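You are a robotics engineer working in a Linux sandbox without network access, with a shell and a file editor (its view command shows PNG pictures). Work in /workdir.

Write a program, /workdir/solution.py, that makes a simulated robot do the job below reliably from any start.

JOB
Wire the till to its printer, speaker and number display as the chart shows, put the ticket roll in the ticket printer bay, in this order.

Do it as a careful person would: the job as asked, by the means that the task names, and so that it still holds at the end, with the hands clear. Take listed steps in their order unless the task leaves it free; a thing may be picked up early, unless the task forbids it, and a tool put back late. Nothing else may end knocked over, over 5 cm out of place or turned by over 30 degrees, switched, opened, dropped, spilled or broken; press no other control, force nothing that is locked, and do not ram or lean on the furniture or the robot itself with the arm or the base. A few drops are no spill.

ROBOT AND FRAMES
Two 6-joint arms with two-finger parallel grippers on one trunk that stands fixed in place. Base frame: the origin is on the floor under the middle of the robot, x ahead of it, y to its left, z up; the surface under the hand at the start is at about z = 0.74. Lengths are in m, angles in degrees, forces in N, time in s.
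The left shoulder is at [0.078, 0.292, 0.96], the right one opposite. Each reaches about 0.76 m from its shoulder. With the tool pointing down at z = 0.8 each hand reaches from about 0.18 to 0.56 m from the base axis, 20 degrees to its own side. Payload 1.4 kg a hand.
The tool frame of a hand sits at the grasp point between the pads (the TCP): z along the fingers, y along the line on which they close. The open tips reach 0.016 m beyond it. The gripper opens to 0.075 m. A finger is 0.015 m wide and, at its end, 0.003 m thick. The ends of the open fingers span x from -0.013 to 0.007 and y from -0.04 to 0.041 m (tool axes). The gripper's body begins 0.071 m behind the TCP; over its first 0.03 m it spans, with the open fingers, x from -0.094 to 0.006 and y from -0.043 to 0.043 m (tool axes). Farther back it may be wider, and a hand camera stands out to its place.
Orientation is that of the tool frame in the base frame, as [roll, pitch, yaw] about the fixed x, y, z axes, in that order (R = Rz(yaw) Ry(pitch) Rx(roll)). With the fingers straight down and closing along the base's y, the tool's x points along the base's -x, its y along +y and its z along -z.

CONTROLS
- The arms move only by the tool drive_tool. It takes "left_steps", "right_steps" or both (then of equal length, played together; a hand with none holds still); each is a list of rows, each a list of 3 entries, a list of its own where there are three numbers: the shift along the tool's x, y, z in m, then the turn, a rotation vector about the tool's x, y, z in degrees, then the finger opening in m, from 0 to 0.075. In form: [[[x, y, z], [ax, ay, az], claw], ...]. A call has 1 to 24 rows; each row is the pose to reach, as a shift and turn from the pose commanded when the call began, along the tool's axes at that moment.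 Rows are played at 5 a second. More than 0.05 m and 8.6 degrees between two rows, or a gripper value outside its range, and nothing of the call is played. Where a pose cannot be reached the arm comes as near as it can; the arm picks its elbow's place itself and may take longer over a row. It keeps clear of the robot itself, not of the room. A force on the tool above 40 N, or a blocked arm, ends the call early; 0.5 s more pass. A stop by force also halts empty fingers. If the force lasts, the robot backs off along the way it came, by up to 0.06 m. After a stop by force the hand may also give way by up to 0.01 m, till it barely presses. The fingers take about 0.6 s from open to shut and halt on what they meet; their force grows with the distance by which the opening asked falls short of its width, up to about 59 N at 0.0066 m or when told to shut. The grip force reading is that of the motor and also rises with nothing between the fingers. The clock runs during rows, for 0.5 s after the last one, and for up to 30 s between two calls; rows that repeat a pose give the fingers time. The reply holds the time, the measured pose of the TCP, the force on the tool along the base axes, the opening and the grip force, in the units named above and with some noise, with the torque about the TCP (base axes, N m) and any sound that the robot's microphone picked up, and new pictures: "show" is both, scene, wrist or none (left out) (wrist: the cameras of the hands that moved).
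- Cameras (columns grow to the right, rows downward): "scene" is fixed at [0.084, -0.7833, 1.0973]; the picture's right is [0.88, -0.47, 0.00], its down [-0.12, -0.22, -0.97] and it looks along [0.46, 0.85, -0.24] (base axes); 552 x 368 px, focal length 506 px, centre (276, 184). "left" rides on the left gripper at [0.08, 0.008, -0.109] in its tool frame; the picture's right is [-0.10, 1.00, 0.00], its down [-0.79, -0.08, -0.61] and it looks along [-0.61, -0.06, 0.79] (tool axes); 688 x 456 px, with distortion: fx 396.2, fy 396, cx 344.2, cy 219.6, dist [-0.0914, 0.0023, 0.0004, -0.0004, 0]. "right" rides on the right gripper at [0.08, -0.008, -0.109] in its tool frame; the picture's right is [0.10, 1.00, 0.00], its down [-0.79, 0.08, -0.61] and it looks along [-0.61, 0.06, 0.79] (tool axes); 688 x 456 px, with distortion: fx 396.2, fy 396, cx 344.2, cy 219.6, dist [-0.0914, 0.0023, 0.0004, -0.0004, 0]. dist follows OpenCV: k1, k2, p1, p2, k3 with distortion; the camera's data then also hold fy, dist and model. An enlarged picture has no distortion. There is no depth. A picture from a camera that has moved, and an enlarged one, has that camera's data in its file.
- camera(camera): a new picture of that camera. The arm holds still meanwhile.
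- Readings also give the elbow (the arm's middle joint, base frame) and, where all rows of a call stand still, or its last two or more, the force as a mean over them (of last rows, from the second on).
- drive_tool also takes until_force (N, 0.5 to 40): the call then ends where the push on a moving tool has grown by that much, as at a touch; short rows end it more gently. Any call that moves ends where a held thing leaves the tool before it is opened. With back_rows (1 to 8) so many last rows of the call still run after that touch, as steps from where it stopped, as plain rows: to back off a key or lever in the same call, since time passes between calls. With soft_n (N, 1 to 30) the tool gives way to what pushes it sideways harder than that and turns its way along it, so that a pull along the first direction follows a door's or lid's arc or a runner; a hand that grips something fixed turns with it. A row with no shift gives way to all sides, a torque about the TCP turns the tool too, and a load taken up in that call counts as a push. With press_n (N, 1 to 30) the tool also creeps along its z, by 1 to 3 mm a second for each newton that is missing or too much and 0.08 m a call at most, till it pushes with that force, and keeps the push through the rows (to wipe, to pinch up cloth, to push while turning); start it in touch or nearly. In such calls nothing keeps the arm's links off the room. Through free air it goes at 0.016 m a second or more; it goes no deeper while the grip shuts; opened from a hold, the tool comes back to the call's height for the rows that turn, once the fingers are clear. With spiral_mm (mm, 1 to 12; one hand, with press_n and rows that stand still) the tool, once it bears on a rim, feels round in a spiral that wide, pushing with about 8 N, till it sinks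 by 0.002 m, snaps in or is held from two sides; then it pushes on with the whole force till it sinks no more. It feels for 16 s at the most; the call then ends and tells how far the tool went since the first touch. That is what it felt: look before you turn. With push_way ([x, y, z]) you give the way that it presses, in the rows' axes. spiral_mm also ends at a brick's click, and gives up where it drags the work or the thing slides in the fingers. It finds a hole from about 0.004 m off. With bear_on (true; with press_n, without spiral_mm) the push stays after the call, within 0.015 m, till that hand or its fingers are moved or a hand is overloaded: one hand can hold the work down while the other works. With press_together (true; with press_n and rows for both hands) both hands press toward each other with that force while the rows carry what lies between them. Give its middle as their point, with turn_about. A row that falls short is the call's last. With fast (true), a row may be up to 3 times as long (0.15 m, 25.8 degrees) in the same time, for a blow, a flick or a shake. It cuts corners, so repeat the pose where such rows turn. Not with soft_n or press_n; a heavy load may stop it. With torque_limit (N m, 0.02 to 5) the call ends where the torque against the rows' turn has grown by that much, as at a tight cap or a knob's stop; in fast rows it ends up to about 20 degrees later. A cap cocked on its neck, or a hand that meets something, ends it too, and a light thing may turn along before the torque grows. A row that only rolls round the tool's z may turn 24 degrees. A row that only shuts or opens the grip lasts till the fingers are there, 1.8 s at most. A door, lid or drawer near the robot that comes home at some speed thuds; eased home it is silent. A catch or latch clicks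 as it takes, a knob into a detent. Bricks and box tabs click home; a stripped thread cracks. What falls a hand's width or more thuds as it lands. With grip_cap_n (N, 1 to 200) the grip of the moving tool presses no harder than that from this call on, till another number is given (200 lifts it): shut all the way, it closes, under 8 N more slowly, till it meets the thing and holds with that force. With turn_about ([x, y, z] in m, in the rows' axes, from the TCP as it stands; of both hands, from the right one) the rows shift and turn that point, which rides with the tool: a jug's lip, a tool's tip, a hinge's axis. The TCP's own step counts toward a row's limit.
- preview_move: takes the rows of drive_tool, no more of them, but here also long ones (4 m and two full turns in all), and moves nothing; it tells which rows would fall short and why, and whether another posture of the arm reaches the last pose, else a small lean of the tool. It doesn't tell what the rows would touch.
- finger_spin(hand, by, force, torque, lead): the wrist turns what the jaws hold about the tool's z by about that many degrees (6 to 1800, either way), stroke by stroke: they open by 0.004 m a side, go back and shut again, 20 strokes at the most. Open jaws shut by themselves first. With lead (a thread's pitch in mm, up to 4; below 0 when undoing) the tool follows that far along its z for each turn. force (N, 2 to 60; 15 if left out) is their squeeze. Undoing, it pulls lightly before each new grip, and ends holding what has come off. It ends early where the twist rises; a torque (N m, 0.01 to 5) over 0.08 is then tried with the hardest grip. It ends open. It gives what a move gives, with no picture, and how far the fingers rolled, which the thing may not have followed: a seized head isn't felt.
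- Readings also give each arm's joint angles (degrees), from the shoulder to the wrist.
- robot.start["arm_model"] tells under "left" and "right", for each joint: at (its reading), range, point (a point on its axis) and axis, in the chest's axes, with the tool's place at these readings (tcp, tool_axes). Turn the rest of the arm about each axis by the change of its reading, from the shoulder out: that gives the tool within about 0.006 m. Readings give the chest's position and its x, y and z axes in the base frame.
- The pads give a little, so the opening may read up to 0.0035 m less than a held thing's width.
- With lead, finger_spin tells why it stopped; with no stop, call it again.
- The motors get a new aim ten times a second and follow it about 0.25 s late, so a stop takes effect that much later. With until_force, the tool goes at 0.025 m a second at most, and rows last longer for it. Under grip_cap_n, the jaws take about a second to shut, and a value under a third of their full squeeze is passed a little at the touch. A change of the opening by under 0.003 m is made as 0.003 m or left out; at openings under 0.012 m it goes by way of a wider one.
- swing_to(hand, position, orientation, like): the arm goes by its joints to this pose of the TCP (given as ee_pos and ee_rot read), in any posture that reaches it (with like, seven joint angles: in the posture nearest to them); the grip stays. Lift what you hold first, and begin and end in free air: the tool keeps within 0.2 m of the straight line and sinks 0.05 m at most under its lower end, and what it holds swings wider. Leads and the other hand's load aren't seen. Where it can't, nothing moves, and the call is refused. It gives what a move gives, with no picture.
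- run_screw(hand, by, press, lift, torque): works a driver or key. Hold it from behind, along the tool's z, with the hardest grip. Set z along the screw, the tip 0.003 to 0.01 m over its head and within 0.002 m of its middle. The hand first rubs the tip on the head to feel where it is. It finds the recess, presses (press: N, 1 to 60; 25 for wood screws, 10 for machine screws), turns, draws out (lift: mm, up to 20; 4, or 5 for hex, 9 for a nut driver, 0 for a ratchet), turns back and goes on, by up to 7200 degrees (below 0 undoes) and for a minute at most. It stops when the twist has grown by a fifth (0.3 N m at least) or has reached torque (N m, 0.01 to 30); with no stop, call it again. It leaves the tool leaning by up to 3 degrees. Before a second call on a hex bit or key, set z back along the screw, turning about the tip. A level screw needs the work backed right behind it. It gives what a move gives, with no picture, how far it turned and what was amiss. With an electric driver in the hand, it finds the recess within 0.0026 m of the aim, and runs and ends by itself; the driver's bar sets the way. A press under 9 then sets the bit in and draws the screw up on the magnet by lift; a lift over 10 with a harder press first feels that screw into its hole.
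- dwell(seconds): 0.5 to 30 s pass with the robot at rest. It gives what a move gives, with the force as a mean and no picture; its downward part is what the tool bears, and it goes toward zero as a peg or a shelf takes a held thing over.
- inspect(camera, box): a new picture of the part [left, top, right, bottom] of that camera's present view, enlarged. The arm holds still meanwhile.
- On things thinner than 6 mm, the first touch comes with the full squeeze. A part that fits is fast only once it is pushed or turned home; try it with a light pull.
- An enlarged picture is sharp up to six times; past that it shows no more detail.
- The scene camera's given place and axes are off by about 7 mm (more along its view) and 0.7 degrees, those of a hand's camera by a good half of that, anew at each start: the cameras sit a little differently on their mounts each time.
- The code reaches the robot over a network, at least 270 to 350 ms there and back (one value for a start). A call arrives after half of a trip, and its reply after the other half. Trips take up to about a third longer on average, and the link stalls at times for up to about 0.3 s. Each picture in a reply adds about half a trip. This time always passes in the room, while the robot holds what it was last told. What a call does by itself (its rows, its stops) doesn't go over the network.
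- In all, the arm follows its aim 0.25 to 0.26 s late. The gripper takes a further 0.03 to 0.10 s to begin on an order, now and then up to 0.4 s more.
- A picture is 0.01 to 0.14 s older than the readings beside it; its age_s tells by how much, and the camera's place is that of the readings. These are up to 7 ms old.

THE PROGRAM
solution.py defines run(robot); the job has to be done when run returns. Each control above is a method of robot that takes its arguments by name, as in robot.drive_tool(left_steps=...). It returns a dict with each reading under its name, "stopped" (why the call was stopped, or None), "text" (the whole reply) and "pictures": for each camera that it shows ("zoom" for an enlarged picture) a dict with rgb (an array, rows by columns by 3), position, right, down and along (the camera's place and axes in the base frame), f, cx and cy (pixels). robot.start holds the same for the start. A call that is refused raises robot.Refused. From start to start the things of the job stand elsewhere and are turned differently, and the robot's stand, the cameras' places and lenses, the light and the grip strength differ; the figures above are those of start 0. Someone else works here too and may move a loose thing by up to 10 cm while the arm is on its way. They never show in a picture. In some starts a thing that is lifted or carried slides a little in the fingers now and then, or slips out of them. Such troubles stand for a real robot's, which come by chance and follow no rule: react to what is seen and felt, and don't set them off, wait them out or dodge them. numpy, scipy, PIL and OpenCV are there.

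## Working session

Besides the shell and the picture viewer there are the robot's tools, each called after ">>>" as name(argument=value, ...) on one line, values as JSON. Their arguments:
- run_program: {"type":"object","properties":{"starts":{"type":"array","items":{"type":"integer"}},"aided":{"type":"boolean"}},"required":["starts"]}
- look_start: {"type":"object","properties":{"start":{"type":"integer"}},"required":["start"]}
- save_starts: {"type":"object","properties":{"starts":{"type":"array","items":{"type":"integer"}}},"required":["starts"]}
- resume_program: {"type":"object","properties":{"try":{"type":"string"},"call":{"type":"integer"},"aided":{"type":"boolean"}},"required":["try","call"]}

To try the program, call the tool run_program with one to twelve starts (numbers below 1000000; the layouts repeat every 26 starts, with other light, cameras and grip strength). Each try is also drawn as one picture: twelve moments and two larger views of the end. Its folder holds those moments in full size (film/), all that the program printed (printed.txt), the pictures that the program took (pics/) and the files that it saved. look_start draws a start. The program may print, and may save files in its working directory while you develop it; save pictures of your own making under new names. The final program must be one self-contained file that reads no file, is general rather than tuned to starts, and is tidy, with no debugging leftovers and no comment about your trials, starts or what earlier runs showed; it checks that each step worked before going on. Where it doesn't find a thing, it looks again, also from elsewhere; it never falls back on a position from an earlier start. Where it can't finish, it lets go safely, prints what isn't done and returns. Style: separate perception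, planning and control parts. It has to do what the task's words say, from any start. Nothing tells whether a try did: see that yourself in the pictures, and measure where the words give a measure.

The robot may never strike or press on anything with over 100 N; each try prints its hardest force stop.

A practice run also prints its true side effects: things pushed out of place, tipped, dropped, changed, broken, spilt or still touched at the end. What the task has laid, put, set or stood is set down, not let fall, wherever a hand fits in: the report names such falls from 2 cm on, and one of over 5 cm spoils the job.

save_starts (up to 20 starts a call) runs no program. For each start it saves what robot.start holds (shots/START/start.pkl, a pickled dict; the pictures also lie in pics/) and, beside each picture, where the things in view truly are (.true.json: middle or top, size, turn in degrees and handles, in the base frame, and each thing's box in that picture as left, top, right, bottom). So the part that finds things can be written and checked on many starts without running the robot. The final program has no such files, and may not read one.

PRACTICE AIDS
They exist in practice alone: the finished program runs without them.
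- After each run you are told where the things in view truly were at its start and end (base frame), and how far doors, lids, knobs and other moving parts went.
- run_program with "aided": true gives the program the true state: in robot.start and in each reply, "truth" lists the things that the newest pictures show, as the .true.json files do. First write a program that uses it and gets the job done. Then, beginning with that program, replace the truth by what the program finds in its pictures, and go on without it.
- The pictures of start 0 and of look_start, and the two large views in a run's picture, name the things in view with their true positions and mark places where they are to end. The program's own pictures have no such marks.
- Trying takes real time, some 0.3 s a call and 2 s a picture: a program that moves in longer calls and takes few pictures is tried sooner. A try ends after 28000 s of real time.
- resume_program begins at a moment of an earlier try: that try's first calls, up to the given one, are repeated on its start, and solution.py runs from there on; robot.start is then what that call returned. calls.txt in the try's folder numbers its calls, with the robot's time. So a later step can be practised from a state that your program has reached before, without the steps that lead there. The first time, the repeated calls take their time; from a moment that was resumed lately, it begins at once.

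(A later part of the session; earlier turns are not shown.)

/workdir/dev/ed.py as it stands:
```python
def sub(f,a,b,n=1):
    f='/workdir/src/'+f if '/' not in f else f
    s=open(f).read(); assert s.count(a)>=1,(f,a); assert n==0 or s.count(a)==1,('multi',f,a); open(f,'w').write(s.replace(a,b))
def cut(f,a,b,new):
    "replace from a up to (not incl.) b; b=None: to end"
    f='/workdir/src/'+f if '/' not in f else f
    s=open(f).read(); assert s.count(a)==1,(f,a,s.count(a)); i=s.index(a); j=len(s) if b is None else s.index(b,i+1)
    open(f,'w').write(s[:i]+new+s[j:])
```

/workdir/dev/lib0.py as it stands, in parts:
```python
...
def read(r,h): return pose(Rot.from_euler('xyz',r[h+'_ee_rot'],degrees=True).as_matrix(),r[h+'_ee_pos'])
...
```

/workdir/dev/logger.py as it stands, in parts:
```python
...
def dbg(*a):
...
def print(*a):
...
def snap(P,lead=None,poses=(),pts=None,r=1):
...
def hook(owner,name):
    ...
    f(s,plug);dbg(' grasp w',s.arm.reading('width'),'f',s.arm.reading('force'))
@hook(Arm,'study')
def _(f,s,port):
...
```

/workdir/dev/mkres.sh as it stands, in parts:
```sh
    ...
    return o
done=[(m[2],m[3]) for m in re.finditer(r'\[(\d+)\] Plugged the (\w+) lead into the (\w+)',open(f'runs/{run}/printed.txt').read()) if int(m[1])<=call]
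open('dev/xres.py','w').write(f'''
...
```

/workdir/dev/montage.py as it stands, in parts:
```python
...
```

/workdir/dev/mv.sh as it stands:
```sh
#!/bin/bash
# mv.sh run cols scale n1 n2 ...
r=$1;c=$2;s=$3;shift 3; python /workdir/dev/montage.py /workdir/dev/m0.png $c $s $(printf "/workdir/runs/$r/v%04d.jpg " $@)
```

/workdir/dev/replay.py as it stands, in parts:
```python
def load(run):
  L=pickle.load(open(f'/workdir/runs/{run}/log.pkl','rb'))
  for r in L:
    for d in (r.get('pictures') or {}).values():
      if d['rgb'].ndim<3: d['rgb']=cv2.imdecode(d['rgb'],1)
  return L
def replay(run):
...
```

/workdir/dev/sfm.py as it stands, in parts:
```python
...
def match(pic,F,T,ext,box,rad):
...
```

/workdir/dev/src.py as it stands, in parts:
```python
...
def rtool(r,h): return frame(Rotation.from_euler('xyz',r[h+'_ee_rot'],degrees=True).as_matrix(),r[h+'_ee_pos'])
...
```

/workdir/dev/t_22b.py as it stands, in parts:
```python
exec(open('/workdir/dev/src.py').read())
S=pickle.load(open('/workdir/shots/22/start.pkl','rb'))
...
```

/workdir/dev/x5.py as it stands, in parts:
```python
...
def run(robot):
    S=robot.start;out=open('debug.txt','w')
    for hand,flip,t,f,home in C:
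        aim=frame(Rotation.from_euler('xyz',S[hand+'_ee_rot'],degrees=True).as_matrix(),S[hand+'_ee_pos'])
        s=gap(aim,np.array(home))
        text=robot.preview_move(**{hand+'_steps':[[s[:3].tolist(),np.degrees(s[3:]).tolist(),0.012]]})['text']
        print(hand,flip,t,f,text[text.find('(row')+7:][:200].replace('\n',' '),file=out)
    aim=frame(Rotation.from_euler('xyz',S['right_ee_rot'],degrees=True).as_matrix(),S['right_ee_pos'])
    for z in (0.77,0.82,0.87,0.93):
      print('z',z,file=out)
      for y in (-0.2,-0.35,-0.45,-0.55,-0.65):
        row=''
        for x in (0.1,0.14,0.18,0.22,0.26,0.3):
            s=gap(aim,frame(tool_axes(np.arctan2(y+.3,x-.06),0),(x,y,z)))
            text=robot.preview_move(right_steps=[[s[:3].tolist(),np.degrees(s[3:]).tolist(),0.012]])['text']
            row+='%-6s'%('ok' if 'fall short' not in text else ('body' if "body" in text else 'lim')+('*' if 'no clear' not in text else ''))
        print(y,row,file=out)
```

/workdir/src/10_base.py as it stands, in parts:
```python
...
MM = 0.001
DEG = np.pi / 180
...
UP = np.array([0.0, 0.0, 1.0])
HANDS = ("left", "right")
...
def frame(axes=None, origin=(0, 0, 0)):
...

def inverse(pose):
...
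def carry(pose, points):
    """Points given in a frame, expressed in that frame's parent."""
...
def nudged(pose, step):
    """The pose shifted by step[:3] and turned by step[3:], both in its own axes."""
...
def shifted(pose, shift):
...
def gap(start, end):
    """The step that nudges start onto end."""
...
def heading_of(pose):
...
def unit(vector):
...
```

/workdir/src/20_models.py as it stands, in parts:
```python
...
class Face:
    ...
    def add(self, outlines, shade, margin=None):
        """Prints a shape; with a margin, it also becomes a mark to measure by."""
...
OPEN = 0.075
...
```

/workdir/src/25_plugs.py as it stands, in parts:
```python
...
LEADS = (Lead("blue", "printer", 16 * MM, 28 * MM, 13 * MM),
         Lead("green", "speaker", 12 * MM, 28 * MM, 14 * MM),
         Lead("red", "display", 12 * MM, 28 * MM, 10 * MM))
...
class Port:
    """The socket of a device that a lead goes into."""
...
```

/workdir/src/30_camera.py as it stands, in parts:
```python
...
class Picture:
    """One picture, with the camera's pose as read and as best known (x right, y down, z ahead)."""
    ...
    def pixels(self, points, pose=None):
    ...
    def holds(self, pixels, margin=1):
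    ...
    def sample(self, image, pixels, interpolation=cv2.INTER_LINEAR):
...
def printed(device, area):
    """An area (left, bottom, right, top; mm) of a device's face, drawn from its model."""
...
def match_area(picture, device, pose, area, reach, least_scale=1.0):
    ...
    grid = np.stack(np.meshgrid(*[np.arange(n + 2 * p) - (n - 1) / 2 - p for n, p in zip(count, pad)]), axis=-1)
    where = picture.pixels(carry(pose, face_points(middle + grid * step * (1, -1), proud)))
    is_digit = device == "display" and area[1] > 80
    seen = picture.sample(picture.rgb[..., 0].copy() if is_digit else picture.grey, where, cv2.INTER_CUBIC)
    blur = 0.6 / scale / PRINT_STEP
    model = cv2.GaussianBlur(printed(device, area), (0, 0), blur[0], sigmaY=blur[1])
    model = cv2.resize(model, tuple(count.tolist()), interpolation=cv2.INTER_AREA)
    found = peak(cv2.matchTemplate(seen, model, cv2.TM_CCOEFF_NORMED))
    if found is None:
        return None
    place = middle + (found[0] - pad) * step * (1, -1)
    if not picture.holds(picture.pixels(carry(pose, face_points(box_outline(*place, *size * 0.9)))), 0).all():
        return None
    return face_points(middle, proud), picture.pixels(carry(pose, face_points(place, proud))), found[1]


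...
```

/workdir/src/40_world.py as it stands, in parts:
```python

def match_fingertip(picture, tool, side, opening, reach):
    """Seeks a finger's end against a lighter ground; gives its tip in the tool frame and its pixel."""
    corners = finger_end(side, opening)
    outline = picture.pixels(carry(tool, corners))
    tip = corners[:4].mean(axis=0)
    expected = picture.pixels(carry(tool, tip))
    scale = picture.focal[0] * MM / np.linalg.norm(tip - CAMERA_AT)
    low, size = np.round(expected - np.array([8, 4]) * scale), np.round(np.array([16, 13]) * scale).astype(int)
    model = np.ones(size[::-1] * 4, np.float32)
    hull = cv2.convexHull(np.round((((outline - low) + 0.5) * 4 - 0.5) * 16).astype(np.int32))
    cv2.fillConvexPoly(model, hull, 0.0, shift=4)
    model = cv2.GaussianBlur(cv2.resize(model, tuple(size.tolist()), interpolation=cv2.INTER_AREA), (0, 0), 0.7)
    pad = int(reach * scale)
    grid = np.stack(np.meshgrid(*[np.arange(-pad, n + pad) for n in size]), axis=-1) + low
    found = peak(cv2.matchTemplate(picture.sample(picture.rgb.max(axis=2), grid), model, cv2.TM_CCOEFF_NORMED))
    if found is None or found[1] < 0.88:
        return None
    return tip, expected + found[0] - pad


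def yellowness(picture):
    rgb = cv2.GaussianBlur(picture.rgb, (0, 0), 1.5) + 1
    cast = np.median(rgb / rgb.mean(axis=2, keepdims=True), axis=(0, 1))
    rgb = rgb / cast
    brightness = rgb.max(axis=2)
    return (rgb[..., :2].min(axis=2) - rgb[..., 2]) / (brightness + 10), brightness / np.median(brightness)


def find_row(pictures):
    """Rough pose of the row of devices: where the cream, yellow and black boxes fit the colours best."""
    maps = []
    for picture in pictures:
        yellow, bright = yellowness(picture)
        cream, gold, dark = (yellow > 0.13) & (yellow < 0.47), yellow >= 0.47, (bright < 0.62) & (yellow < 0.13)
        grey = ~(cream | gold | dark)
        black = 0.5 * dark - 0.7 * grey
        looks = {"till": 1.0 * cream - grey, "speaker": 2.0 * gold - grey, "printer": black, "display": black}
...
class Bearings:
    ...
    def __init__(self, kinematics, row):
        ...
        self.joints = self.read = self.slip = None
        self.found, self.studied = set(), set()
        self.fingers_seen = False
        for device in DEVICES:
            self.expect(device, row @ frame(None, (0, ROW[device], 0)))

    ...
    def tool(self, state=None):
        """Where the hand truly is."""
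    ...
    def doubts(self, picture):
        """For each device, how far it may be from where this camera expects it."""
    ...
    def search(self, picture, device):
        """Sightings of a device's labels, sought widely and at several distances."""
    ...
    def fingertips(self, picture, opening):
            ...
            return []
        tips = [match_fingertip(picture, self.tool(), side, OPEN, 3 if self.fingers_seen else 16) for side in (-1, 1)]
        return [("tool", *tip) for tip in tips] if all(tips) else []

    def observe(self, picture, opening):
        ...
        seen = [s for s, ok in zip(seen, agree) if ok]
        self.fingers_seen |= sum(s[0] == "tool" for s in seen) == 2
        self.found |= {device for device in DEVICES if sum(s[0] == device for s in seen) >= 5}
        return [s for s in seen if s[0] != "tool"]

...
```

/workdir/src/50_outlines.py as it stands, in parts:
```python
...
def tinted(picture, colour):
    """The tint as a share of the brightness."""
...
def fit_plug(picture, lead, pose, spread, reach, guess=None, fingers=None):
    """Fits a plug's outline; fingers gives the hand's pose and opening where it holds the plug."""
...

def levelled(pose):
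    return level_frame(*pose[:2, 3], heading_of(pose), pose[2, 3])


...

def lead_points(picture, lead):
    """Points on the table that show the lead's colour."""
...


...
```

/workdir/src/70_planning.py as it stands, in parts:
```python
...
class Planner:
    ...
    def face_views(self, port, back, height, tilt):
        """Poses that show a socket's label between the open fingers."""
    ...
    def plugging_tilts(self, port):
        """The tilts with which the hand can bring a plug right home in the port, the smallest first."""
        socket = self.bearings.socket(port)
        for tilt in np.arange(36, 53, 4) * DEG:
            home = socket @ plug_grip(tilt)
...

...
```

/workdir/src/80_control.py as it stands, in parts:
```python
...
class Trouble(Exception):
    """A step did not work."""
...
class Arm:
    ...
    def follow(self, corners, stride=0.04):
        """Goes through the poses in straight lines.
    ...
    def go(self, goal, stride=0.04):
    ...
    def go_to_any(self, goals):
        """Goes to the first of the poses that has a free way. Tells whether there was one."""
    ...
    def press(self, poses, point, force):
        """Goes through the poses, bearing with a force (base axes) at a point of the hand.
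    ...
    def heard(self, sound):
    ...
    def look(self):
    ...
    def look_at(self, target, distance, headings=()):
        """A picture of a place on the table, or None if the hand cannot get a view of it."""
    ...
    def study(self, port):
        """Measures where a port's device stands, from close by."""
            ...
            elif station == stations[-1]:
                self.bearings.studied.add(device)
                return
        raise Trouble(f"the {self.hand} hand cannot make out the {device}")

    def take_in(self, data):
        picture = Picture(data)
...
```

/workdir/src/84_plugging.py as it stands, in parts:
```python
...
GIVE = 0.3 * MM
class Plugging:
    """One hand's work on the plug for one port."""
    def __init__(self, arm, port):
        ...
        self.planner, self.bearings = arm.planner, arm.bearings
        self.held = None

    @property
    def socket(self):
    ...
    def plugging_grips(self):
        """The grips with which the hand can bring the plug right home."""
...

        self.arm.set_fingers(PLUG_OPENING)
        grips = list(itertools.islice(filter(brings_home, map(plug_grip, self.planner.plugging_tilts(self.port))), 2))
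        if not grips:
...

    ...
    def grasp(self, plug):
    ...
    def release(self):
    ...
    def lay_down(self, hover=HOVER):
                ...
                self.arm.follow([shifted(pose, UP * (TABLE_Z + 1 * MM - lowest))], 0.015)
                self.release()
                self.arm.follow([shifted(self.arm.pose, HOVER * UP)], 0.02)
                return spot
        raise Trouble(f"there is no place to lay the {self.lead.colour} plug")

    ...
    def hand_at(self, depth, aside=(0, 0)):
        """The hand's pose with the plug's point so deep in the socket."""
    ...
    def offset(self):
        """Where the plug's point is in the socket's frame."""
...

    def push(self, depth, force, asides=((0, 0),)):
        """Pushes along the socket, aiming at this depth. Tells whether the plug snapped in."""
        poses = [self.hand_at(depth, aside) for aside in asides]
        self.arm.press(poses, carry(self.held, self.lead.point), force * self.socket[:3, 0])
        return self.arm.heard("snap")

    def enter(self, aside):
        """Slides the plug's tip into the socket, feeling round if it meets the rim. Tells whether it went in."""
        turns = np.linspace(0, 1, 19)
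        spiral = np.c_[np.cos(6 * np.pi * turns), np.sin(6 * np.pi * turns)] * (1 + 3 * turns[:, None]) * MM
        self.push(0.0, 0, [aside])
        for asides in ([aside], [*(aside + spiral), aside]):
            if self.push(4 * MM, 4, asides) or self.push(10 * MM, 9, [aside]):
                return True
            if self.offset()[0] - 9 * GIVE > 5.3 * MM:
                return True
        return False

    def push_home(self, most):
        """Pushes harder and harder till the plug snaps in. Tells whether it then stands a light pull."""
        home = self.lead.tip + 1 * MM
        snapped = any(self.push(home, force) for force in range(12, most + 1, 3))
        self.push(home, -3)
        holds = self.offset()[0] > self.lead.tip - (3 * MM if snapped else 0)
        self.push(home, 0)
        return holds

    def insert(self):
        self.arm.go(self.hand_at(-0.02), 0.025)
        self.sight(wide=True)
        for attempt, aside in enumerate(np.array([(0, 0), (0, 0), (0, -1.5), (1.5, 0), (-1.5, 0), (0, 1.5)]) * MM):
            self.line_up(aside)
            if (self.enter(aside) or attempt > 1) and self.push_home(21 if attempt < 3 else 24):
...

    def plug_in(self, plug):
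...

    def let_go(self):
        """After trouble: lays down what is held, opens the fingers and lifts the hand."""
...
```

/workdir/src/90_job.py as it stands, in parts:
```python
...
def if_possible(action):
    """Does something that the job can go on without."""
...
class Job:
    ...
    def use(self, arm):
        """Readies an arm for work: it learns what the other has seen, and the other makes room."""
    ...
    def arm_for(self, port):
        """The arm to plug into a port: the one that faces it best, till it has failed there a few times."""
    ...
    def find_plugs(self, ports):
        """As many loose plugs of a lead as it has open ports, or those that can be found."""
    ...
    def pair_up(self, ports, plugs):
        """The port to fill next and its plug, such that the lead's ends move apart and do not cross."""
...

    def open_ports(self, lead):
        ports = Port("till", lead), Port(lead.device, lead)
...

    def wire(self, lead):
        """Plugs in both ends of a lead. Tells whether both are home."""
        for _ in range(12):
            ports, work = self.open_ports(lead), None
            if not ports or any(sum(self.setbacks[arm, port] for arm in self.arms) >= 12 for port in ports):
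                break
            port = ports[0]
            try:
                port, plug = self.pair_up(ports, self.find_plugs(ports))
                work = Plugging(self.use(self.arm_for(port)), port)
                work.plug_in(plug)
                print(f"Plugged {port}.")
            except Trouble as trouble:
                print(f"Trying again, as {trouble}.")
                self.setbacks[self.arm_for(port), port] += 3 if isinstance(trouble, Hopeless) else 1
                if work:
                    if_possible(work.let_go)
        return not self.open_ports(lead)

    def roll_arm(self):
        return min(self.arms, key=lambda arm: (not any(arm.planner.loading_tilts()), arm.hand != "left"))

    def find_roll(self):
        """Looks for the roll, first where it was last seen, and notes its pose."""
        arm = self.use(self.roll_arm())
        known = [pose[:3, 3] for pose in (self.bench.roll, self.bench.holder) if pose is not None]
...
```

View /workdir/dev/m0.png

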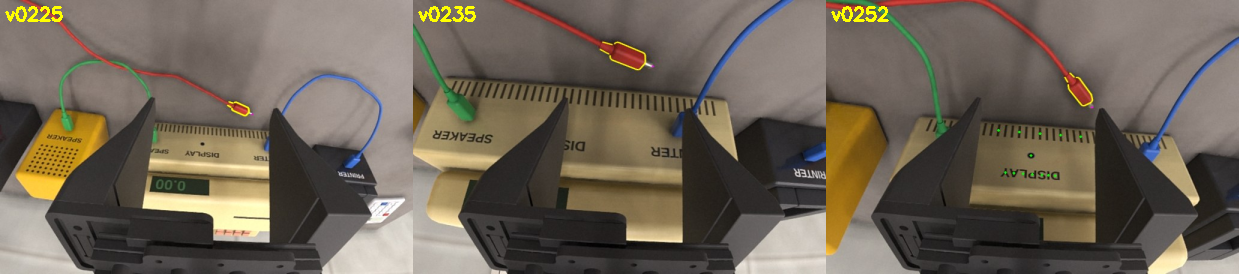

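```bash
cd /workdir && cat dev/replay.py; cat > dev/t_tips.py <<'E'
exec(open('/workdir/dev/src.py').read())
src=open('/workdir/src/40_world.py').read()
s=src[src.index('def match_fingertip'):src.index('def yellowness')].replace('if found is None or found[1] < 0.88:','if found is None:').replace('return tip, expected + found[0] - pad','return found[1],(found[0]-pad)/scale').replace('def match_fingertip','def mf')
exec(s)
def pic(d):
    d=dict(d)
    if d['rgb'].ndim<3: d['rgb']=cv2.imdecode(d['rgb'],1)
    return Picture(d)
for run in sys.argv[1:]:
    log=pickle.load(open(f'runs/{run}/log.pkl','rb'))
    for h in HANDS:
        out=[]
        for i,r in enumerate(log):
            if h in (r.get('pictures') or {}) and r[h+'_width']>0.0745 and len(out)<7:
                P=pic(r['pictures'][h]);T=rtool(r,h)
                m=[mf(P,T,sd,OPEN,16) for sd in (-1,1)]
                out.append(f'{i}:'+'/'.join('--' if x is None else '%.0f'%(x[0]*100) for x in m))
        print(run,h[0],' '.join(out))
E
python dev/t_tips.py $(ls runs | grep '^022\|^019'); dev/mv.sh 022_start4 3 0.6 96 99 102 109 134 137
```

```text
def load(run):
  L=pickle.load(open(f'/workdir/runs/{run}/log.pkl','rb'))
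  for r in L:
    for d in (r.get('pictures') or {}).values():
      if d['rgb'].ndim<3: d['rgb']=cv2.imdecode(d['rgb'],1)
  return L
def replay(run):
  L=load(run)
  kin={h:Kinematics(L[0],h) for h in HANDS}
  pics=[Picture(L[0]['pictures'][c]) for c in ('scene','left','right')]
  row,sc=find_row(pics); B={h:Bearings(kin[h],row) for h in HANDS}
  for i,r in enumerate(L):
    if 'left_ee_pos' in r:
      for h in HANDS: B[h].note_reading(rtool(r,h),np.radians(r[h+'_joint angles'])[kin[h].moving])
      last=r
    for c,d in r.get('pictures',{}).items():
      if c=='scene' or (c=='zoom' and r.get('tag')=='side'): continue
      h=c if c!='zoom' else min(HANDS,key=lambda h:np.linalg.norm(np.subtract(last[h+'_ee_pos'],d['position'])))
      P=Picture(d)
      B[h].learn_from(B['left' if h=='right' else 'right'])
      seen=P.marks=B[h].observe(P,last[h+'_width'])
      yield i,r,c,h,P,B,seen
def bgr(P): return np.ascontiguousarray(P.rgb[...,::-1].astype(np.uint8))
def dots(im,px,col=(0,255,255),r=1):
    for p in px: cv2.circle(im,(int(round(p[0]*16)),int(round(p[1]*16))),int(r*16),col,-1,cv2.LINE_AA,4)
def draw_plug(im,P,lead,pose,col=(0,255,255),r=1):
    pts,_=plug_outline(lead,carry(inverse(pose),P.pose[:3,3]))
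    dots(im,P.pixels(carry(pose,pts)),col,r)
    dots(im,P.pixels(carry(pose,[[lead.tip,0,0]])),(255,0,255),2*r)
def dump(W):
  for k,v in W.part.items():
    if k=='play' or (k in DEVICES and k not in W.found): continue
    sc=U if k=='mount' else (np.array([MM,MM,DEG]) if k in DEVICES else DEG)
    print('  ',k,W.state[v]/sc,np.sqrt(np.diag(W.covariance))[v]/sc)
019_start1 l 0:99/99 5:74/95 8:99/98 11:99/99 14:97/99 17:99/56 24:74/99
019_start1 r 0:97/97 95:96/92 98:96/97 101:88/81 141:93/91 144:89/91 147:--/80
019_start10 l 0:99/99 5:72/98 8:97/98 11:97/96 14:89/97 17:80/96 24:90/88
019_start10 r 0:83/94 100:94/98 103:92/99 106:92/87 143:91/99 171:94/96 174:86/90
019_start16 l 0:99/99 5:--/98 8:90/99 11:94/98 14:88/95 21:97/91 329:74/99
019_start16 r 0:85/96 99:96/97 102:94/98 105:95/95 108:90/85 138:88/84 211:78/91
019_start17 l 0:99/80 5:74/95 8:74/99 11:91/96 14:97/83 17:98/48 52:95/98
019_start17 r 0:--/97 94:90/98 97:82/82 100:--/84 183:85/93 186:76/82 193:95/98
019_start25 l 0:91/81 5:69/99 8:94/99 11:89/99 14:87/88 21:90/99 50:98/97
019_start25 r 0:96/97 161:91/87 164:96/98 167:--/82 174:98/98 213:94/99 216:65/91
019_start5 l 0:93/96 3:57/98 6:98/98 9:98/98 12:81/94 53:98/97 56:98/97
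019_start5 r 0:97/98 97:94/97 100:95/99 103:91/83 110:95/91 196:93/94 244:92/91
022_start0 l 0:96/97 3:63/99 6:95/98 9:98/99 12:97/57 19:95/-- 47:97/99
022_start0 r 0:96/94 94:95/96 97:93/98 100:68/91 107:96/96 183:90/91 186:91/99
022_start10 l 0:99/99 5:72/98 8:97/99 11:98/98 14:99/99 17:98/54 24:95/35
022_start10 r 0:83/94 56:95/99 59:93/95 62:81/96 101:94/95 104:91/98 107:83/99
022_start2 l 0:78/-- 3:73/99 6:94/99 9:99/99 12:86/92 49:99/96 52:99/93
022_start2 r 0:98/98 91:97/96 94:95/99 97:--/85 104:78/92
022_start27 l 0:98/99 5:62/90 8:98/98 11:94/98 14:76/96 52:98/99 55:98/98
022_start27 r 0:85/99 96:93/91 99:89/99 102:72/85 109:96/98 264:79/80 267:80/87
022_start3 l 0:98/98 5:--/99 8:80/98 18:98/98 21:98/77 294:97/99 298:97/98
022_start3 r 0:81/93 13:89/97 58:93/98 61:97/98 64:85/96 71:89/96 100:94/97
022_start4 l 0:98/96 3:73/99 6:91/99 9:98/98 12:86/91 19:97/82 50:98/98
022_start4 r 0:97/78 96:85/93 99:86/99 102:80/-- 134:89/95 137:71/77 144:75/82
022_start6 l 0:95/98 3:70/98 6:92/92 9:84/98 12:97/56 281:70/99 285:--/98
022_start6 r 0:98/99 93:95/94 96:93/96 99:98/99 102:96/99 105:77/94 108:96/87
022_start7 l 0:98/99 5:--/99 8:92/97 11:98/99 14:83/90 21:99/99 50:97/95
022_start7 r 0:83/97 93:96/96 96:94/98 99:--/83 106:91/98 136:97/93 139:96/95
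022_start8 l 0:97/97 3:75/99 6:89/98 9:96/88 12:96/84 15:84/96 22:95/99
022_start8 r 0:98/99 112:93/94 115:94/99 118:--/84 125:96/94 154:97/96 157:95/97
022_start9 l 0:87/94 5:73/99 8:88/98 11:98/90 14:75/91 21:98/92 52:96/99
022_start9 r 0:97/92 97:82/85 100:90/99 103:--/88 110:87/98 138:94/92 141:97/96
```

View /workdir/dev/m0.png

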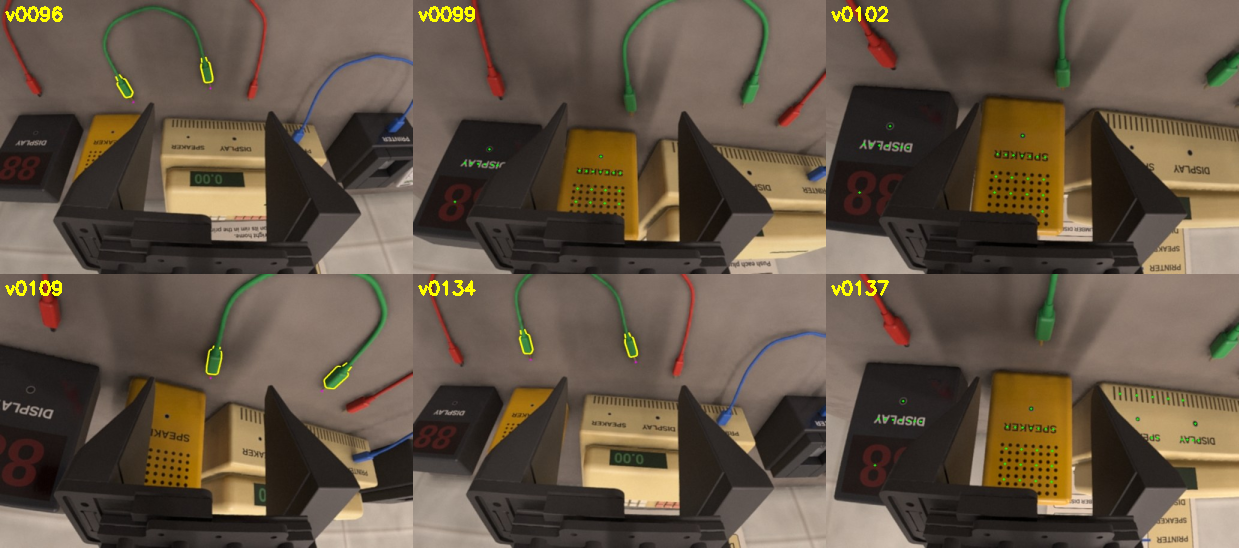

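```bash
cd /workdir && cat > dev/t_tips2.py <<'E'
exec(open('/workdir/dev/t_tips.py').read().split('for run in')[0])
R=[]
for run in sys.argv[1:]:
    log=pickle.load(open(f'runs/{run}/log.pkl','rb'))
    for h in HANDS:
        M={-1:[],1:[]}
        for i,r in enumerate(log):
            if h in (r.get('pictures') or {}) and r[h+'_width']>0.0745:
                P=pic(r['pictures'][h]);T=rtool(r,h)
                for sd in M:
                    x=mf(P,T,sd,OPEN,16)
                    if x: M[sd].append((x[0],*x[1]))
        for sd,m in M.items():
            m=np.array(m)
            if len(m) and (m[:,0]>.9).sum()>2:
                ref=np.median(m[m[:,0]>.9,1:],axis=0)
                R+=[(a[0],np.linalg.norm(a[1:]-ref)) for a in m]
                print(run,h,sd,ref,end=' | ')
        print()
R=np.array(R)
for lo,hi in ((.7,.8),(.8,.84),(.84,.86),(.86,.88),(.88,.9),(.9,.93),(.93,1)):
    d=R[(R[:,0]>=lo)&(R[:,0]<hi),1];print(lo,len(d),np.percentile(d,[50,90,98,100]),(d>2).sum())
E
python dev/t_tips2.py $(ls runs | grep '^022\|^019') | tail -25
```

```text
022_start10 left -1 [0.71 2.1 ] | 022_start10 left 1 [0.91 2.53] | 
022_start10 right -1 [7.67 1.52] | 022_start10 right 1 [3.22 0.41] | 
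022_start2 left -1 [1.17 1.32] | 022_start2 left 1 [-1.54  2.03] | 
022_start2 right -1 [-2.62  3.03] | 022_start2 right 1 [-3.08  3.02] | 
022_start27 left -1 [ 2.5  -2.64] | 022_start27 left 1 [ 2.92 -2.91] | 
022_start27 right -1 [-0.02  3.59] | 022_start27 right 1 [-1.66  4.31] | 
022_start3 left -1 [ 4.1  -1.53] | 022_start3 left 1 [ 5.82 -2.24] | 
022_start3 right -1 [ 0.16 -3.38] | 022_start3 right 1 [ 1.53 -2.71] | 
022_start4 left -1 [3.03 1.85] | 022_start4 left 1 [-0.59  2.67] | 
022_start4 right -1 [5.79 3.74] | 022_start4 right 1 [0.84 1.31] | 
022_start6 left -1 [-4.34 -0.26] | 022_start6 left 1 [1.18 0.24] | 
022_start6 right -1 [-0.6  -1.67] | 022_start6 right 1 [-0.79 -1.22] | 
022_start7 left -1 [-1.59  3.79] | 022_start7 left 1 [1.88 4.57] | 
022_start7 right -1 [ 1.65 -2.46] | 022_start7 right 1 [ 3.92 -2.15] | 
022_start8 left -1 [ 2.05 -2.04] | 022_start8 left 1 [ 3.72 -2.66] | 
022_start8 right -1 [-4.64 -0.62] | 022_start8 right 1 [-4.1  -0.46] | 
022_start9 left -1 [ 0.12 -0.14] | 022_start9 left 1 [ 0.54 -0.3 ] | 
022_start9 right -1 [-3.05  8.19] | 022_start9 right 1 [-8.29  7.62] | 
0.7 86 [ 6.08 16.12 18.75 19.95] 66
0.8 67 [ 0.67  3.73 10.11 18.21] 18
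0.84 31 [0.8  2.8  6.21 6.55] 4
0.86 34 [0.41 1.01 1.93 2.06] 1
0.88 55 [0.43 0.99 1.29 6.59] 1
0.9 121 [0.35 0.72 0.98 1.05] 0
0.93 640 [0.24 0.49 0.69 1.06] 0
```

```bash
cd /workdir && cat > /tmp/e3.py <<'E'
exec(open('/workdir/dev/ed.py').read())
W='40_world.py'
sub(W,'found[1] < 0.88:','found[1] < 0.9:')
sub(W,'''        self.found, self.studied = set(), set()
        self.fingers_seen = False
''','''        self.found, self.studied, self.tips_seen = set(), set(), set()
''')
sub(W,'''        tips = [match_fingertip(picture, self.tool(), side, OPEN, 3 if self.fingers_seen else 16) for side in (-1, 1)]
        return [("tool", *tip) for tip in tips] if all(tips) else []
''','''        tips = [match_fingertip(picture, self.tool(), side, OPEN, 3 if side in self.tips_seen else 16) for side in (-1, 1)]
        return [("tool", *tip) for tip in tips if tip]
''')
sub(W,'''        self.fingers_seen |= sum(s[0] == "tool" for s in seen) == 2
''','''        self.tips_seen |= {np.sign(s[1][1]) for s in seen if s[0] == "tool"}
''')
C='80_control.py'
sub(C,'''                self.bearings.studied.add(device)
                return
''','''                self.bearings.studied.add(device)
                return self.find_fingertips()
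''')
sub(C,'''    def take_in(''','''    def find_fingertips(self):
        """Makes sure that the camera has seen both fingertips, by holding them before the light till."""
        for height, lead in itertools.product((0.09, 0.1), LEADS):
            if len(self.bearings.tips_seen) < 2 \\
                    and self.go_to_any(self.planner.face_views(Port("till", lead), 0.09, height, 35 * DEG)):
                self.look()

    def take_in(''')
P='84_plugging.py'
sub(P,'''        self.held = None

    @property''','''        self.held, self.snapped = None, False

    @property''')
cut(P,'    def push(self','    def insert(self)','''    def push(self, depth, force, asides=((0, 0),)):
        """Pushes along the socket, aiming at this depth. Tells whether the plug has snapped in."""
        poses = [self.hand_at(depth, aside) for aside in asides]
        self.arm.press(poses, carry(self.held, self.lead.point), force * self.socket[:3, 0])
        self.snapped = (self.snapped or self.arm.heard("snap")) and not self.arm.heard("pop")
        return self.snapped

    def enter(self, aside):
        """Slides the plug's tip into the socket, feeling round if it meets the rim. Tells whether it went in."""
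        turns = np.linspace(0, 1, 19)
        spiral = np.c_[np.cos(6 * np.pi * turns), np.sin(6 * np.pi * turns)] * (1 + 3 * turns[:, None]) * MM
        self.push(0.0, 0, [aside])
        for asides in ([aside], [*(aside + spiral), aside]):
            if self.push(4 * MM, 4, asides) or self.push(10 * MM, 9, [aside]):
                return True
            if self.offset()[0] - 9 * GIVE > 5.3 * MM:
                return True
        return False

    def push_home(self, most):
        """Pushes harder and harder till the plug snaps in. Tells whether it then stands a light pull."""
        home = self.lead.tip + 1 * MM
        if not (any(self.push(home, force) for force in range(12, most + 1, 3)) and self.push(home, -3)):
            return False
        self.push(home, 9)
        return self.push(home, 0)

''')
E
python /tmp/e3.py && cat > dev/t_seat.py <<'E'
exec(open('/workdir/dev/src.py').read())
import re
SP=np.array([6*MM,4*MM,3*MM,2*DEG,3*DEG,3*DEG])
for run in sys.argv[1:]:
    done=[(int(m[1]),Port(m[3],[l for l in LEADS if l.colour==m[2]][0])) for m in re.finditer(r'\[(\d+)\] Plugged the (\w+) lead into the (\w+)',open(f'runs/{run}/printed.txt').read())]
    for i,r,c,h,P,B,seen in replay(run):
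        if c=='zoom' or r[h+'_width']<0.07: continue
        b=B[h];dd=b.doubts(P)
        for k,port in done:
            if k>i: continue
            home=b.socket(port);mid=carry(home,port.lead.middle);eye=P.pose[:3,3]
            if not P.holds(P.pixels(mid),20) or dd[port.device]>8*MM: continue
            tt=inverse(b.tool())
            l=carry(tt,mid)-carry(tt,eye)
            ang=np.degrees(np.arctan2(-l[0],l[2]))
            if ang>31: continue
            pose,sh=fit_plug(P,port.lead,home,SP,4*MM)
            el=np.degrees(np.arccos(abs(unit(mid-eye)@home[:3,0])))
            print(run,i,h[0],port.lead.colour,port.device,'d %.2f off-axis %.0f doubt %.1f share %.2f'%(np.linalg.norm(mid-eye),el,dd[port.device]/MM,sh),gap(home,pose)[:3]/MM)
E
python dev/t_seat.py 022_start4 022_start0
```

```text
022_start4 304 l blue printer d 0.34 off-axis 62 doubt 1.3 share 0.99 [-0.65  0.37  0.3 ]
022_start4 329 l blue till d 0.29 off-axis 64 doubt 3.4 share 0.73 [-0.32  0.4   0.74]
022_start0 304 l blue printer d 0.32 off-axis 55 doubt 1.1 share 0.89 [-3.65  2.85  3.75]
```

```bash
cd /workdir && cat > dev/stats.py <<'E'
import re,sys,glob,numpy as np
np.set_printoptions(suppress=True,precision=1,linewidth=200)
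F=[];SN=[]
for pat in sys.argv[1:]:
  for f in sorted(glob.glob(f'/workdir/runs/{pat}*/debug.txt')):
    run=f.split('/')[-2];first=False;lines=open(f).read().split('\n');out=[]
    for i,l in enumerate(lines):
        if ' picked w' in l: first=True
        m=re.match(r'\[(\d+)\]   held \[(.*?)\] (\S+)',l)
        if m:
            v=np.array(m[2].split(),float)
            if first: F.append(v)
            if np.abs(v[:3]).max()>(4.5 if first else 2.5) or np.abs(v[3:]).max()>3.5: out.append(f"{m[1]}{'F' if first else ''}{v}")
            first=False
        if 'snap' in l: SN.append(int(re.search(r'(\d+)N',lines[i+1])[1]) if 'PUSH' in lines[i+1] else -1)
        if '!' in l and 'snap' not in l: out.append(l.strip()[:110])
        if 'Trying' in l or 'Going on' in l or 'TUG' in l or 'held None' in l or 'near None' in l or 'Not done' in l or 'RESEAT' in l: out.append(l.strip()[:90])
        if re.search(r'PUSH.* 20 ->',l): out.append(l.split()[0]+'spiral')
    print(run,' | '.join(out))
F=np.array(F);print('first sight',F.mean(0),F.std(0));print('snap',np.unique(SN,return_counts=True))
E
python dev/stats.py 019 020 021 022
```

```text
019_start1 [155] >>> Trying again, as the right hand cannot take the green plug. | [172] >>> Trying again, as the right hand cannot take the green plug. | [189] >>> Trying again, as the right hand cannot take the green plug. | [206] >>> Trying again, as the right hand cannot take the green plug. | [210] >>> Not done: wiring the till to the speaker, wiring the till to the display, puttin
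019_start10 158F[-4.1  0.6  1.7 -1.   9.5 -0.4] | [160]   held None 0.30 | [160] >>> Trying again, as the green plug has slid in the fingers. | [207]    ! [] stopped in row 5 (right hand): the arm was blocked; the commanded pose is now the measured one | [208] >>> Trying again, as the right arm did not get there: stopped in row 5 (right hand): | 247F[-6.4 -0.   2.1 -1.  -0.2 -0.9] | [247] >>> Trying again, as the green plug is held too short to go home. | [312] >>> Trying again, as no loose green plug is to be seen. | [370] >>> Trying again, as no loose green plug is to be seen. | [428] >>> Trying again, as no loose green plug is to be seen. | [486] >>> Trying again, as no loose green plug is to be seen. | [489] >>> Trying again, as the right arm did not get there: it fell short. | [547] >>> Trying again, as no loose green plug is to be seen. | [605] >>> Trying again, as no loose green plug is to be seen. | [663] >>> Trying again, as no loose green plug is to be seen. | [721] >>> Trying again, as no loose green plug is to be seen. | [723] >>> Not done: wiring the till to the speaker, wiring the till to the display, puttin
019_start16 
019_start17 
019_start25 
019_start5 
020_start1 [185]    ! [] stopped in row 7 (left hand): the held thing left the tool; the commanded pose is now the measur | [186] >>> Trying again, as the left arm did not get there: stopped in row 7 (left hand): t
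021_start1 [26] TUG (516,-170,745.4,h70) at (497,-221,756.4,h69) tilt 15 | [68] >>> Not done: wiring the till to the display, putting the roll in the bay.
022_start0 [237] TUG (472,99,747.0,h73) at (457,44,757.9,h-103) tilt 30 | [255] >>> Trying again, as the red plug is not where it was.
022_start10 182F[ 2.9  0.3 -3.5 -0.2  7.1 -0.3]
022_start2 
022_start27 
022_start3 
022_start4 [123]   held None 0.00 | [123] >>> Trying again, as the green plug has slid in the fingers. | 158F[-4.7  0.2  0.1  1.3  0.7 -0.1]
022_start6 
022_start7 
022_start8 [65] TUG (451,429,746.5,h29) at (402,399,757.4,h-145) tilt 30 | 231F[-6.  -0.1  1.2  0.2  0.2 -0.2] | [243]    ! ['heard: pop'] None | [259]    ! ['heard: pop'] None | [273]    ! ['heard: pop'] None
022_start9 
first sight [-0.9  0.2  0.4 -0.1  0.  -0. ] [2.  0.3 0.8 0.4 1.4 0.5]
snap (array([ 9, 12, 15, 18, 21]), array([ 3, 24, 47, 20,  2]))
```

```bash
cd /workdir && cat > dev/stats2.py <<'E'
import re,sys,glob,numpy as np,collections
D=collections.defaultdict(list)
for pat in sys.argv[1:]:
  for f in sorted(glob.glob(f'/workdir/runs/{pat}*/debug.txt')):
    lines=open(f).read().split('\n')
    for i,l in enumerate(lines):
        m=re.search(r'\] PICK (\w+) the (\w+) lead into the (\w+) .* tilt (\S+)',l)
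        if m: key=(m[2],m[3],m[4])
        if 'snap' in l: D[key].append(int(re.search(r'(\d+)N',lines[i+1])[1]))
for k in sorted(D): print(k,sorted(D[k]))
E
python dev/stats2.py 019 020 021 022
cat > /tmp/g.py <<'E'
exec(open('/workdir/dev/src.py').read())
for run,idx in (('019_start10',range(203,208)),('019_start1',range(130,135)),('022_start8',range(238,241))):
    L=pickle.load(open(f'runs/{run}/log.pkl','rb'))
    aim=None
    for i in idx:
        r=L[i];kw=r['call'][1];st=kw.get('right_steps')
        print(run,i,len(st),np.array(st[-1][0])*1000,np.array(st[-1][1]),r['text'][:200].replace('\n',' / ') if r['stopped'] else '')
E
python /tmp/g.py
```

```text
('blue', 'printer', '36') [12, 12, 12, 12, 12, 12, 15, 15, 15, 15, 15, 15, 15, 15, 18]
('blue', 'printer', '40') [18]
('blue', 'till', '36') [12, 12, 12, 15, 15, 15, 15, 15, 15, 15, 15, 15, 15, 15, 15, 18]
('green', 'speaker', '44') [12, 12, 12, 15, 15, 15, 15, 15, 15, 15, 15, 15, 18, 18, 18]
('green', 'speaker', '48') [12]
('green', 'till', '36') [15, 15, 15, 15, 15, 18, 18, 18, 18, 18, 18, 18, 18, 21, 21]
('red', 'display', '48') [9, 9, 9, 12, 12, 12, 12, 12, 12, 12, 12, 12, 12, 12, 15, 15, 15, 15]
('red', 'till', '36') [15, 15, 15, 15, 15, 15, 15, 15, 18, 18, 18, 18, 18, 18]
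('red', 'till', '40') [15]
019_start10 203 5 [-31.65   1.06   5.53] [-0.02 -5.9   0.21] 
019_start10 204 5 [-19.87   0.59   4.91] [ 0.   -3.54  0.15] 
019_start10 205 5 [-16.13   0.71   1.72] [-0.   -3.54  0.21] 
019_start10 206 5 [-16.18   0.67   1.79] [ 0.01 -3.54  0.21] 
019_start10 207 5 [-16.2    0.65   1.85] [ 0.01 -3.54  0.24] time_s: 289.2 / left_ee_pos: [0.3329, 0.4264, 0.9977] / left_ee_rot: [-179.6, 20.7, -154.2] / left_force: [-0.1, 0.4, -0.7] / left_moment: [0.02, 0.04, 0.01] / left_width: 0.0298 / left_grip_force: 0.0 / left_joint
019_start1 130 5 [-18.76   1.56   4.92] [-0.16 -3.29  0.59] 
019_start1 131 5 [-15.15   1.42   1.6 ] [-0.14 -3.29  0.68] 
019_start1 132 5 [-15.17   1.47   1.68] [-0.14 -3.28  0.66] 
019_start1 133 5 [-15.13   1.46   1.76] [-0.13 -3.27  0.73] 
019_start1 134 5 [112.13 -16.61 -42.23] [ 1.21 26.32 -5.  ] 
022_start8 238 5 [-14.12   0.77   2.11] [-0.08 -3.02  0.16] 
022_start8 239 5 [-14.14   0.31   2.16] [-0.02 -3.03  0.13] 
022_start8 240 5 [-14.15   0.46   2.28] [-0.04 -3.04  0.12] 
```

```bash
cd /workdir && cat > /tmp/e4.py <<'E'
exec(open('/workdir/dev/ed.py').read())
sub('70_planning.py','in the port, the smallest first."""','in the port, the handiest first."""')
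sub('70_planning.py','for tilt in np.arange(36, 53, 4) * DEG:','for tilt in np.array([44, 40, 36, 48, 52]) * DEG:')
O='50_outlines.py'
sub(O,'''

def levelled(''','''SEATED_SPREAD = np.array([8 * MM, 2 * MM, 1 * MM, 2 * DEG, 3 * DEG, 3 * DEG])


def levelled(''')
sub(O,'''def lead_points(''','''def stands_out(picture, lead, socket):
    """How far a plug stands out of a socket: infinitely if none is there, None if the picture does not tell."""
    def fit(out):
        return fit_plug(picture, lead, socket, SEATED_SPREAD, 4 * MM, nudged(socket, (-out, 0, 0, 0, 0, 0)))

    plug, share = max(map(fit, (0, 6 * MM, 12 * MM)), key=lambda entry: entry[1])
    if share > 0.65:
        return -gap(socket, plug)[0]
    body = carry(socket, np.mgrid[-26:-11:2, -6:7:2, 0:1].T.reshape(1, -1, 3) * MM)
    return np.inf if (picture.sample(tinted(picture, lead.colour), picture.pixels(body)) > 0.15).mean() < 0.2 else None


def lead_points(''')
P='84_plugging.py'
sub(P,'self.planner.plugging_tilts(self.port))), 2))','self.planner.plugging_tilts(self.port))), 3))')
sub(P,'''        if not (any(self.push(home, force) for force in range(12, most + 1, 3)) and self.push(home, -3)):
            return False
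        self.push(home, 9)
        return self.push(home, 0)
''','''        snapped = any(self.push(home, force) for force in range(12, most + 1, 3))
        holds = snapped and self.push(home, -3) and self.offset()[0] > self.lead.tip - 4 * MM
        for force in (9, 0):
            self.push(home, force)
        return holds

    def leave_plug(self):
        self.release()
        self.planner.bench.filled.add(self.port)
        self.arm.follow([shifted(self.arm.pose, 0.03 * UP - 0.02 * self.socket[:3, 0])], 0.02)
''')
sub(P,'''                self.release()
                self.planner.bench.filled.add(self.port)
                return self.arm.follow([shifted(self.arm.pose, 0.03 * UP - 0.02 * self.socket[:3, 0])], 0.02)
''','''                return self.leave_plug()
''')
sub(P,'''    def let_go(self):''','''    def examine(self):
        """How far the plug is seen to stand out of its socket; a view that shows it home settles it."""
        seen = []
        for swing in np.array([0, 30, -30]) * DEG:
            picture = self.arm.look_at(carry(self.socket, self.lead.middle), 0.21, [heading_of(self.socket) + swing])
            out = stands_out(picture, self.lead, self.socket) if picture else None
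            if out is not None and out < 3 * MM:
                return 0.0
            seen += [] if out is None else [out]
        return min(seen) if len(seen) > 1 else 0.0

    def push_again(self, out):
        """Takes a plug that stands so far out of its socket and pushes it home."""
        self.planner.bench.filled.discard(self.port)
        self.arm.study(self.port)
        grip, plug = self.plugging_grips()[0], self.socket @ frame(None, (-out, 0, 0))
        self.arm.go(shifted(plug @ grip, 0.03 * UP - 0.02 * self.socket[:3, 0]))
        self.arm.follow([plug @ grip], 0.008)
        self.grasp(plug)
        self.push_home(21)
        self.leave_plug()

    def confirm(self):
        """Looks whether the plug is right home, and sees to it if it stands out."""
        for _ in range(3):
            out = self.examine()
            if out == 0:
                return
            if out == np.inf:
                break
            self.push_again(out)
        self.planner.bench.filled.discard(self.port)
        raise Trouble(f"the {self.lead.colour} plug is not home in the {self.port.device}")

    def let_go(self):''')
J='90_job.py'
cut(J,'    def open_ports(self','    def roll_arm','''    def wire(self, lead):
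        """Plugs in both ends of a lead, and looks at them. Tells whether both are home."""
        ends = Port("till", lead), Port(lead.device, lead)
        unconfirmed = list(ends)
        while unconfirmed and all(sum(self.setbacks[arm, end] for arm in self.arms) < 12 for end in ends):
            empty = [end for end in ends if end not in self.bench.filled]
            port, work = (empty or unconfirmed)[0], None
            try:
                port, plug = self.pair_up(empty, self.find_plugs(empty)) if empty else (port, None)
                work = Plugging(self.use(self.arm_for(port)), port)
                if empty:
                    work.plug_in(plug)
                    print(f"Plugged {port}.")
                    unconfirmed = list(ends)
                else:
                    work.confirm()
                    unconfirmed.remove(port)
            except Trouble as trouble:
                print(f"Trying again, as {trouble}.")
                self.setbacks[self.arm_for(port), port] += 3 if isinstance(trouble, Hopeless) else 1
                if work:
                    if_possible(work.let_go)
        return not unconfirmed

''')
L='/workdir/dev/logger.py'
sub(L,'''@hook(Arm,'study')''','''@hook(None,'stands_out')
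def _(f,P,lead,socket):
    r=f(P,lead,socket);q,sh=max(P.fits[-3:],key=lambda t:t[1]);snap(P,lead,[q],r=.6)
    dbg('  SEATED',lead.colour,'%.2f'%sh,gap(socket,q)[:3]/MM,r if r in (None,np.inf) else '');return r
@hook(Plugging,'push_again')
def _(f,s,out):
    dbg('RESEAT',s.port,out);return f(s,out)
@hook(Arm,'study')''')
E
python /tmp/e4.py; sed -n '/^def run/,$p' src/90_job.py
```

```text
def run(robot):
    job = Job(robot)
    steps = [(f"wiring the till to the {lead.device}", partial(job.wire, lead)) for lead in LEADS]
    steps.append(("putting the roll in the bay", job.load_roll))
    if_possible(job.find_roll)
    undone = [name for name, _ in itertools.dropwhile(lambda step: step[1](), steps)]
    for arm in job.arms:
        if_possible(arm.park)
    print(f"Not done: {', '.join(undone)}." if undone else "The job is done.")
```

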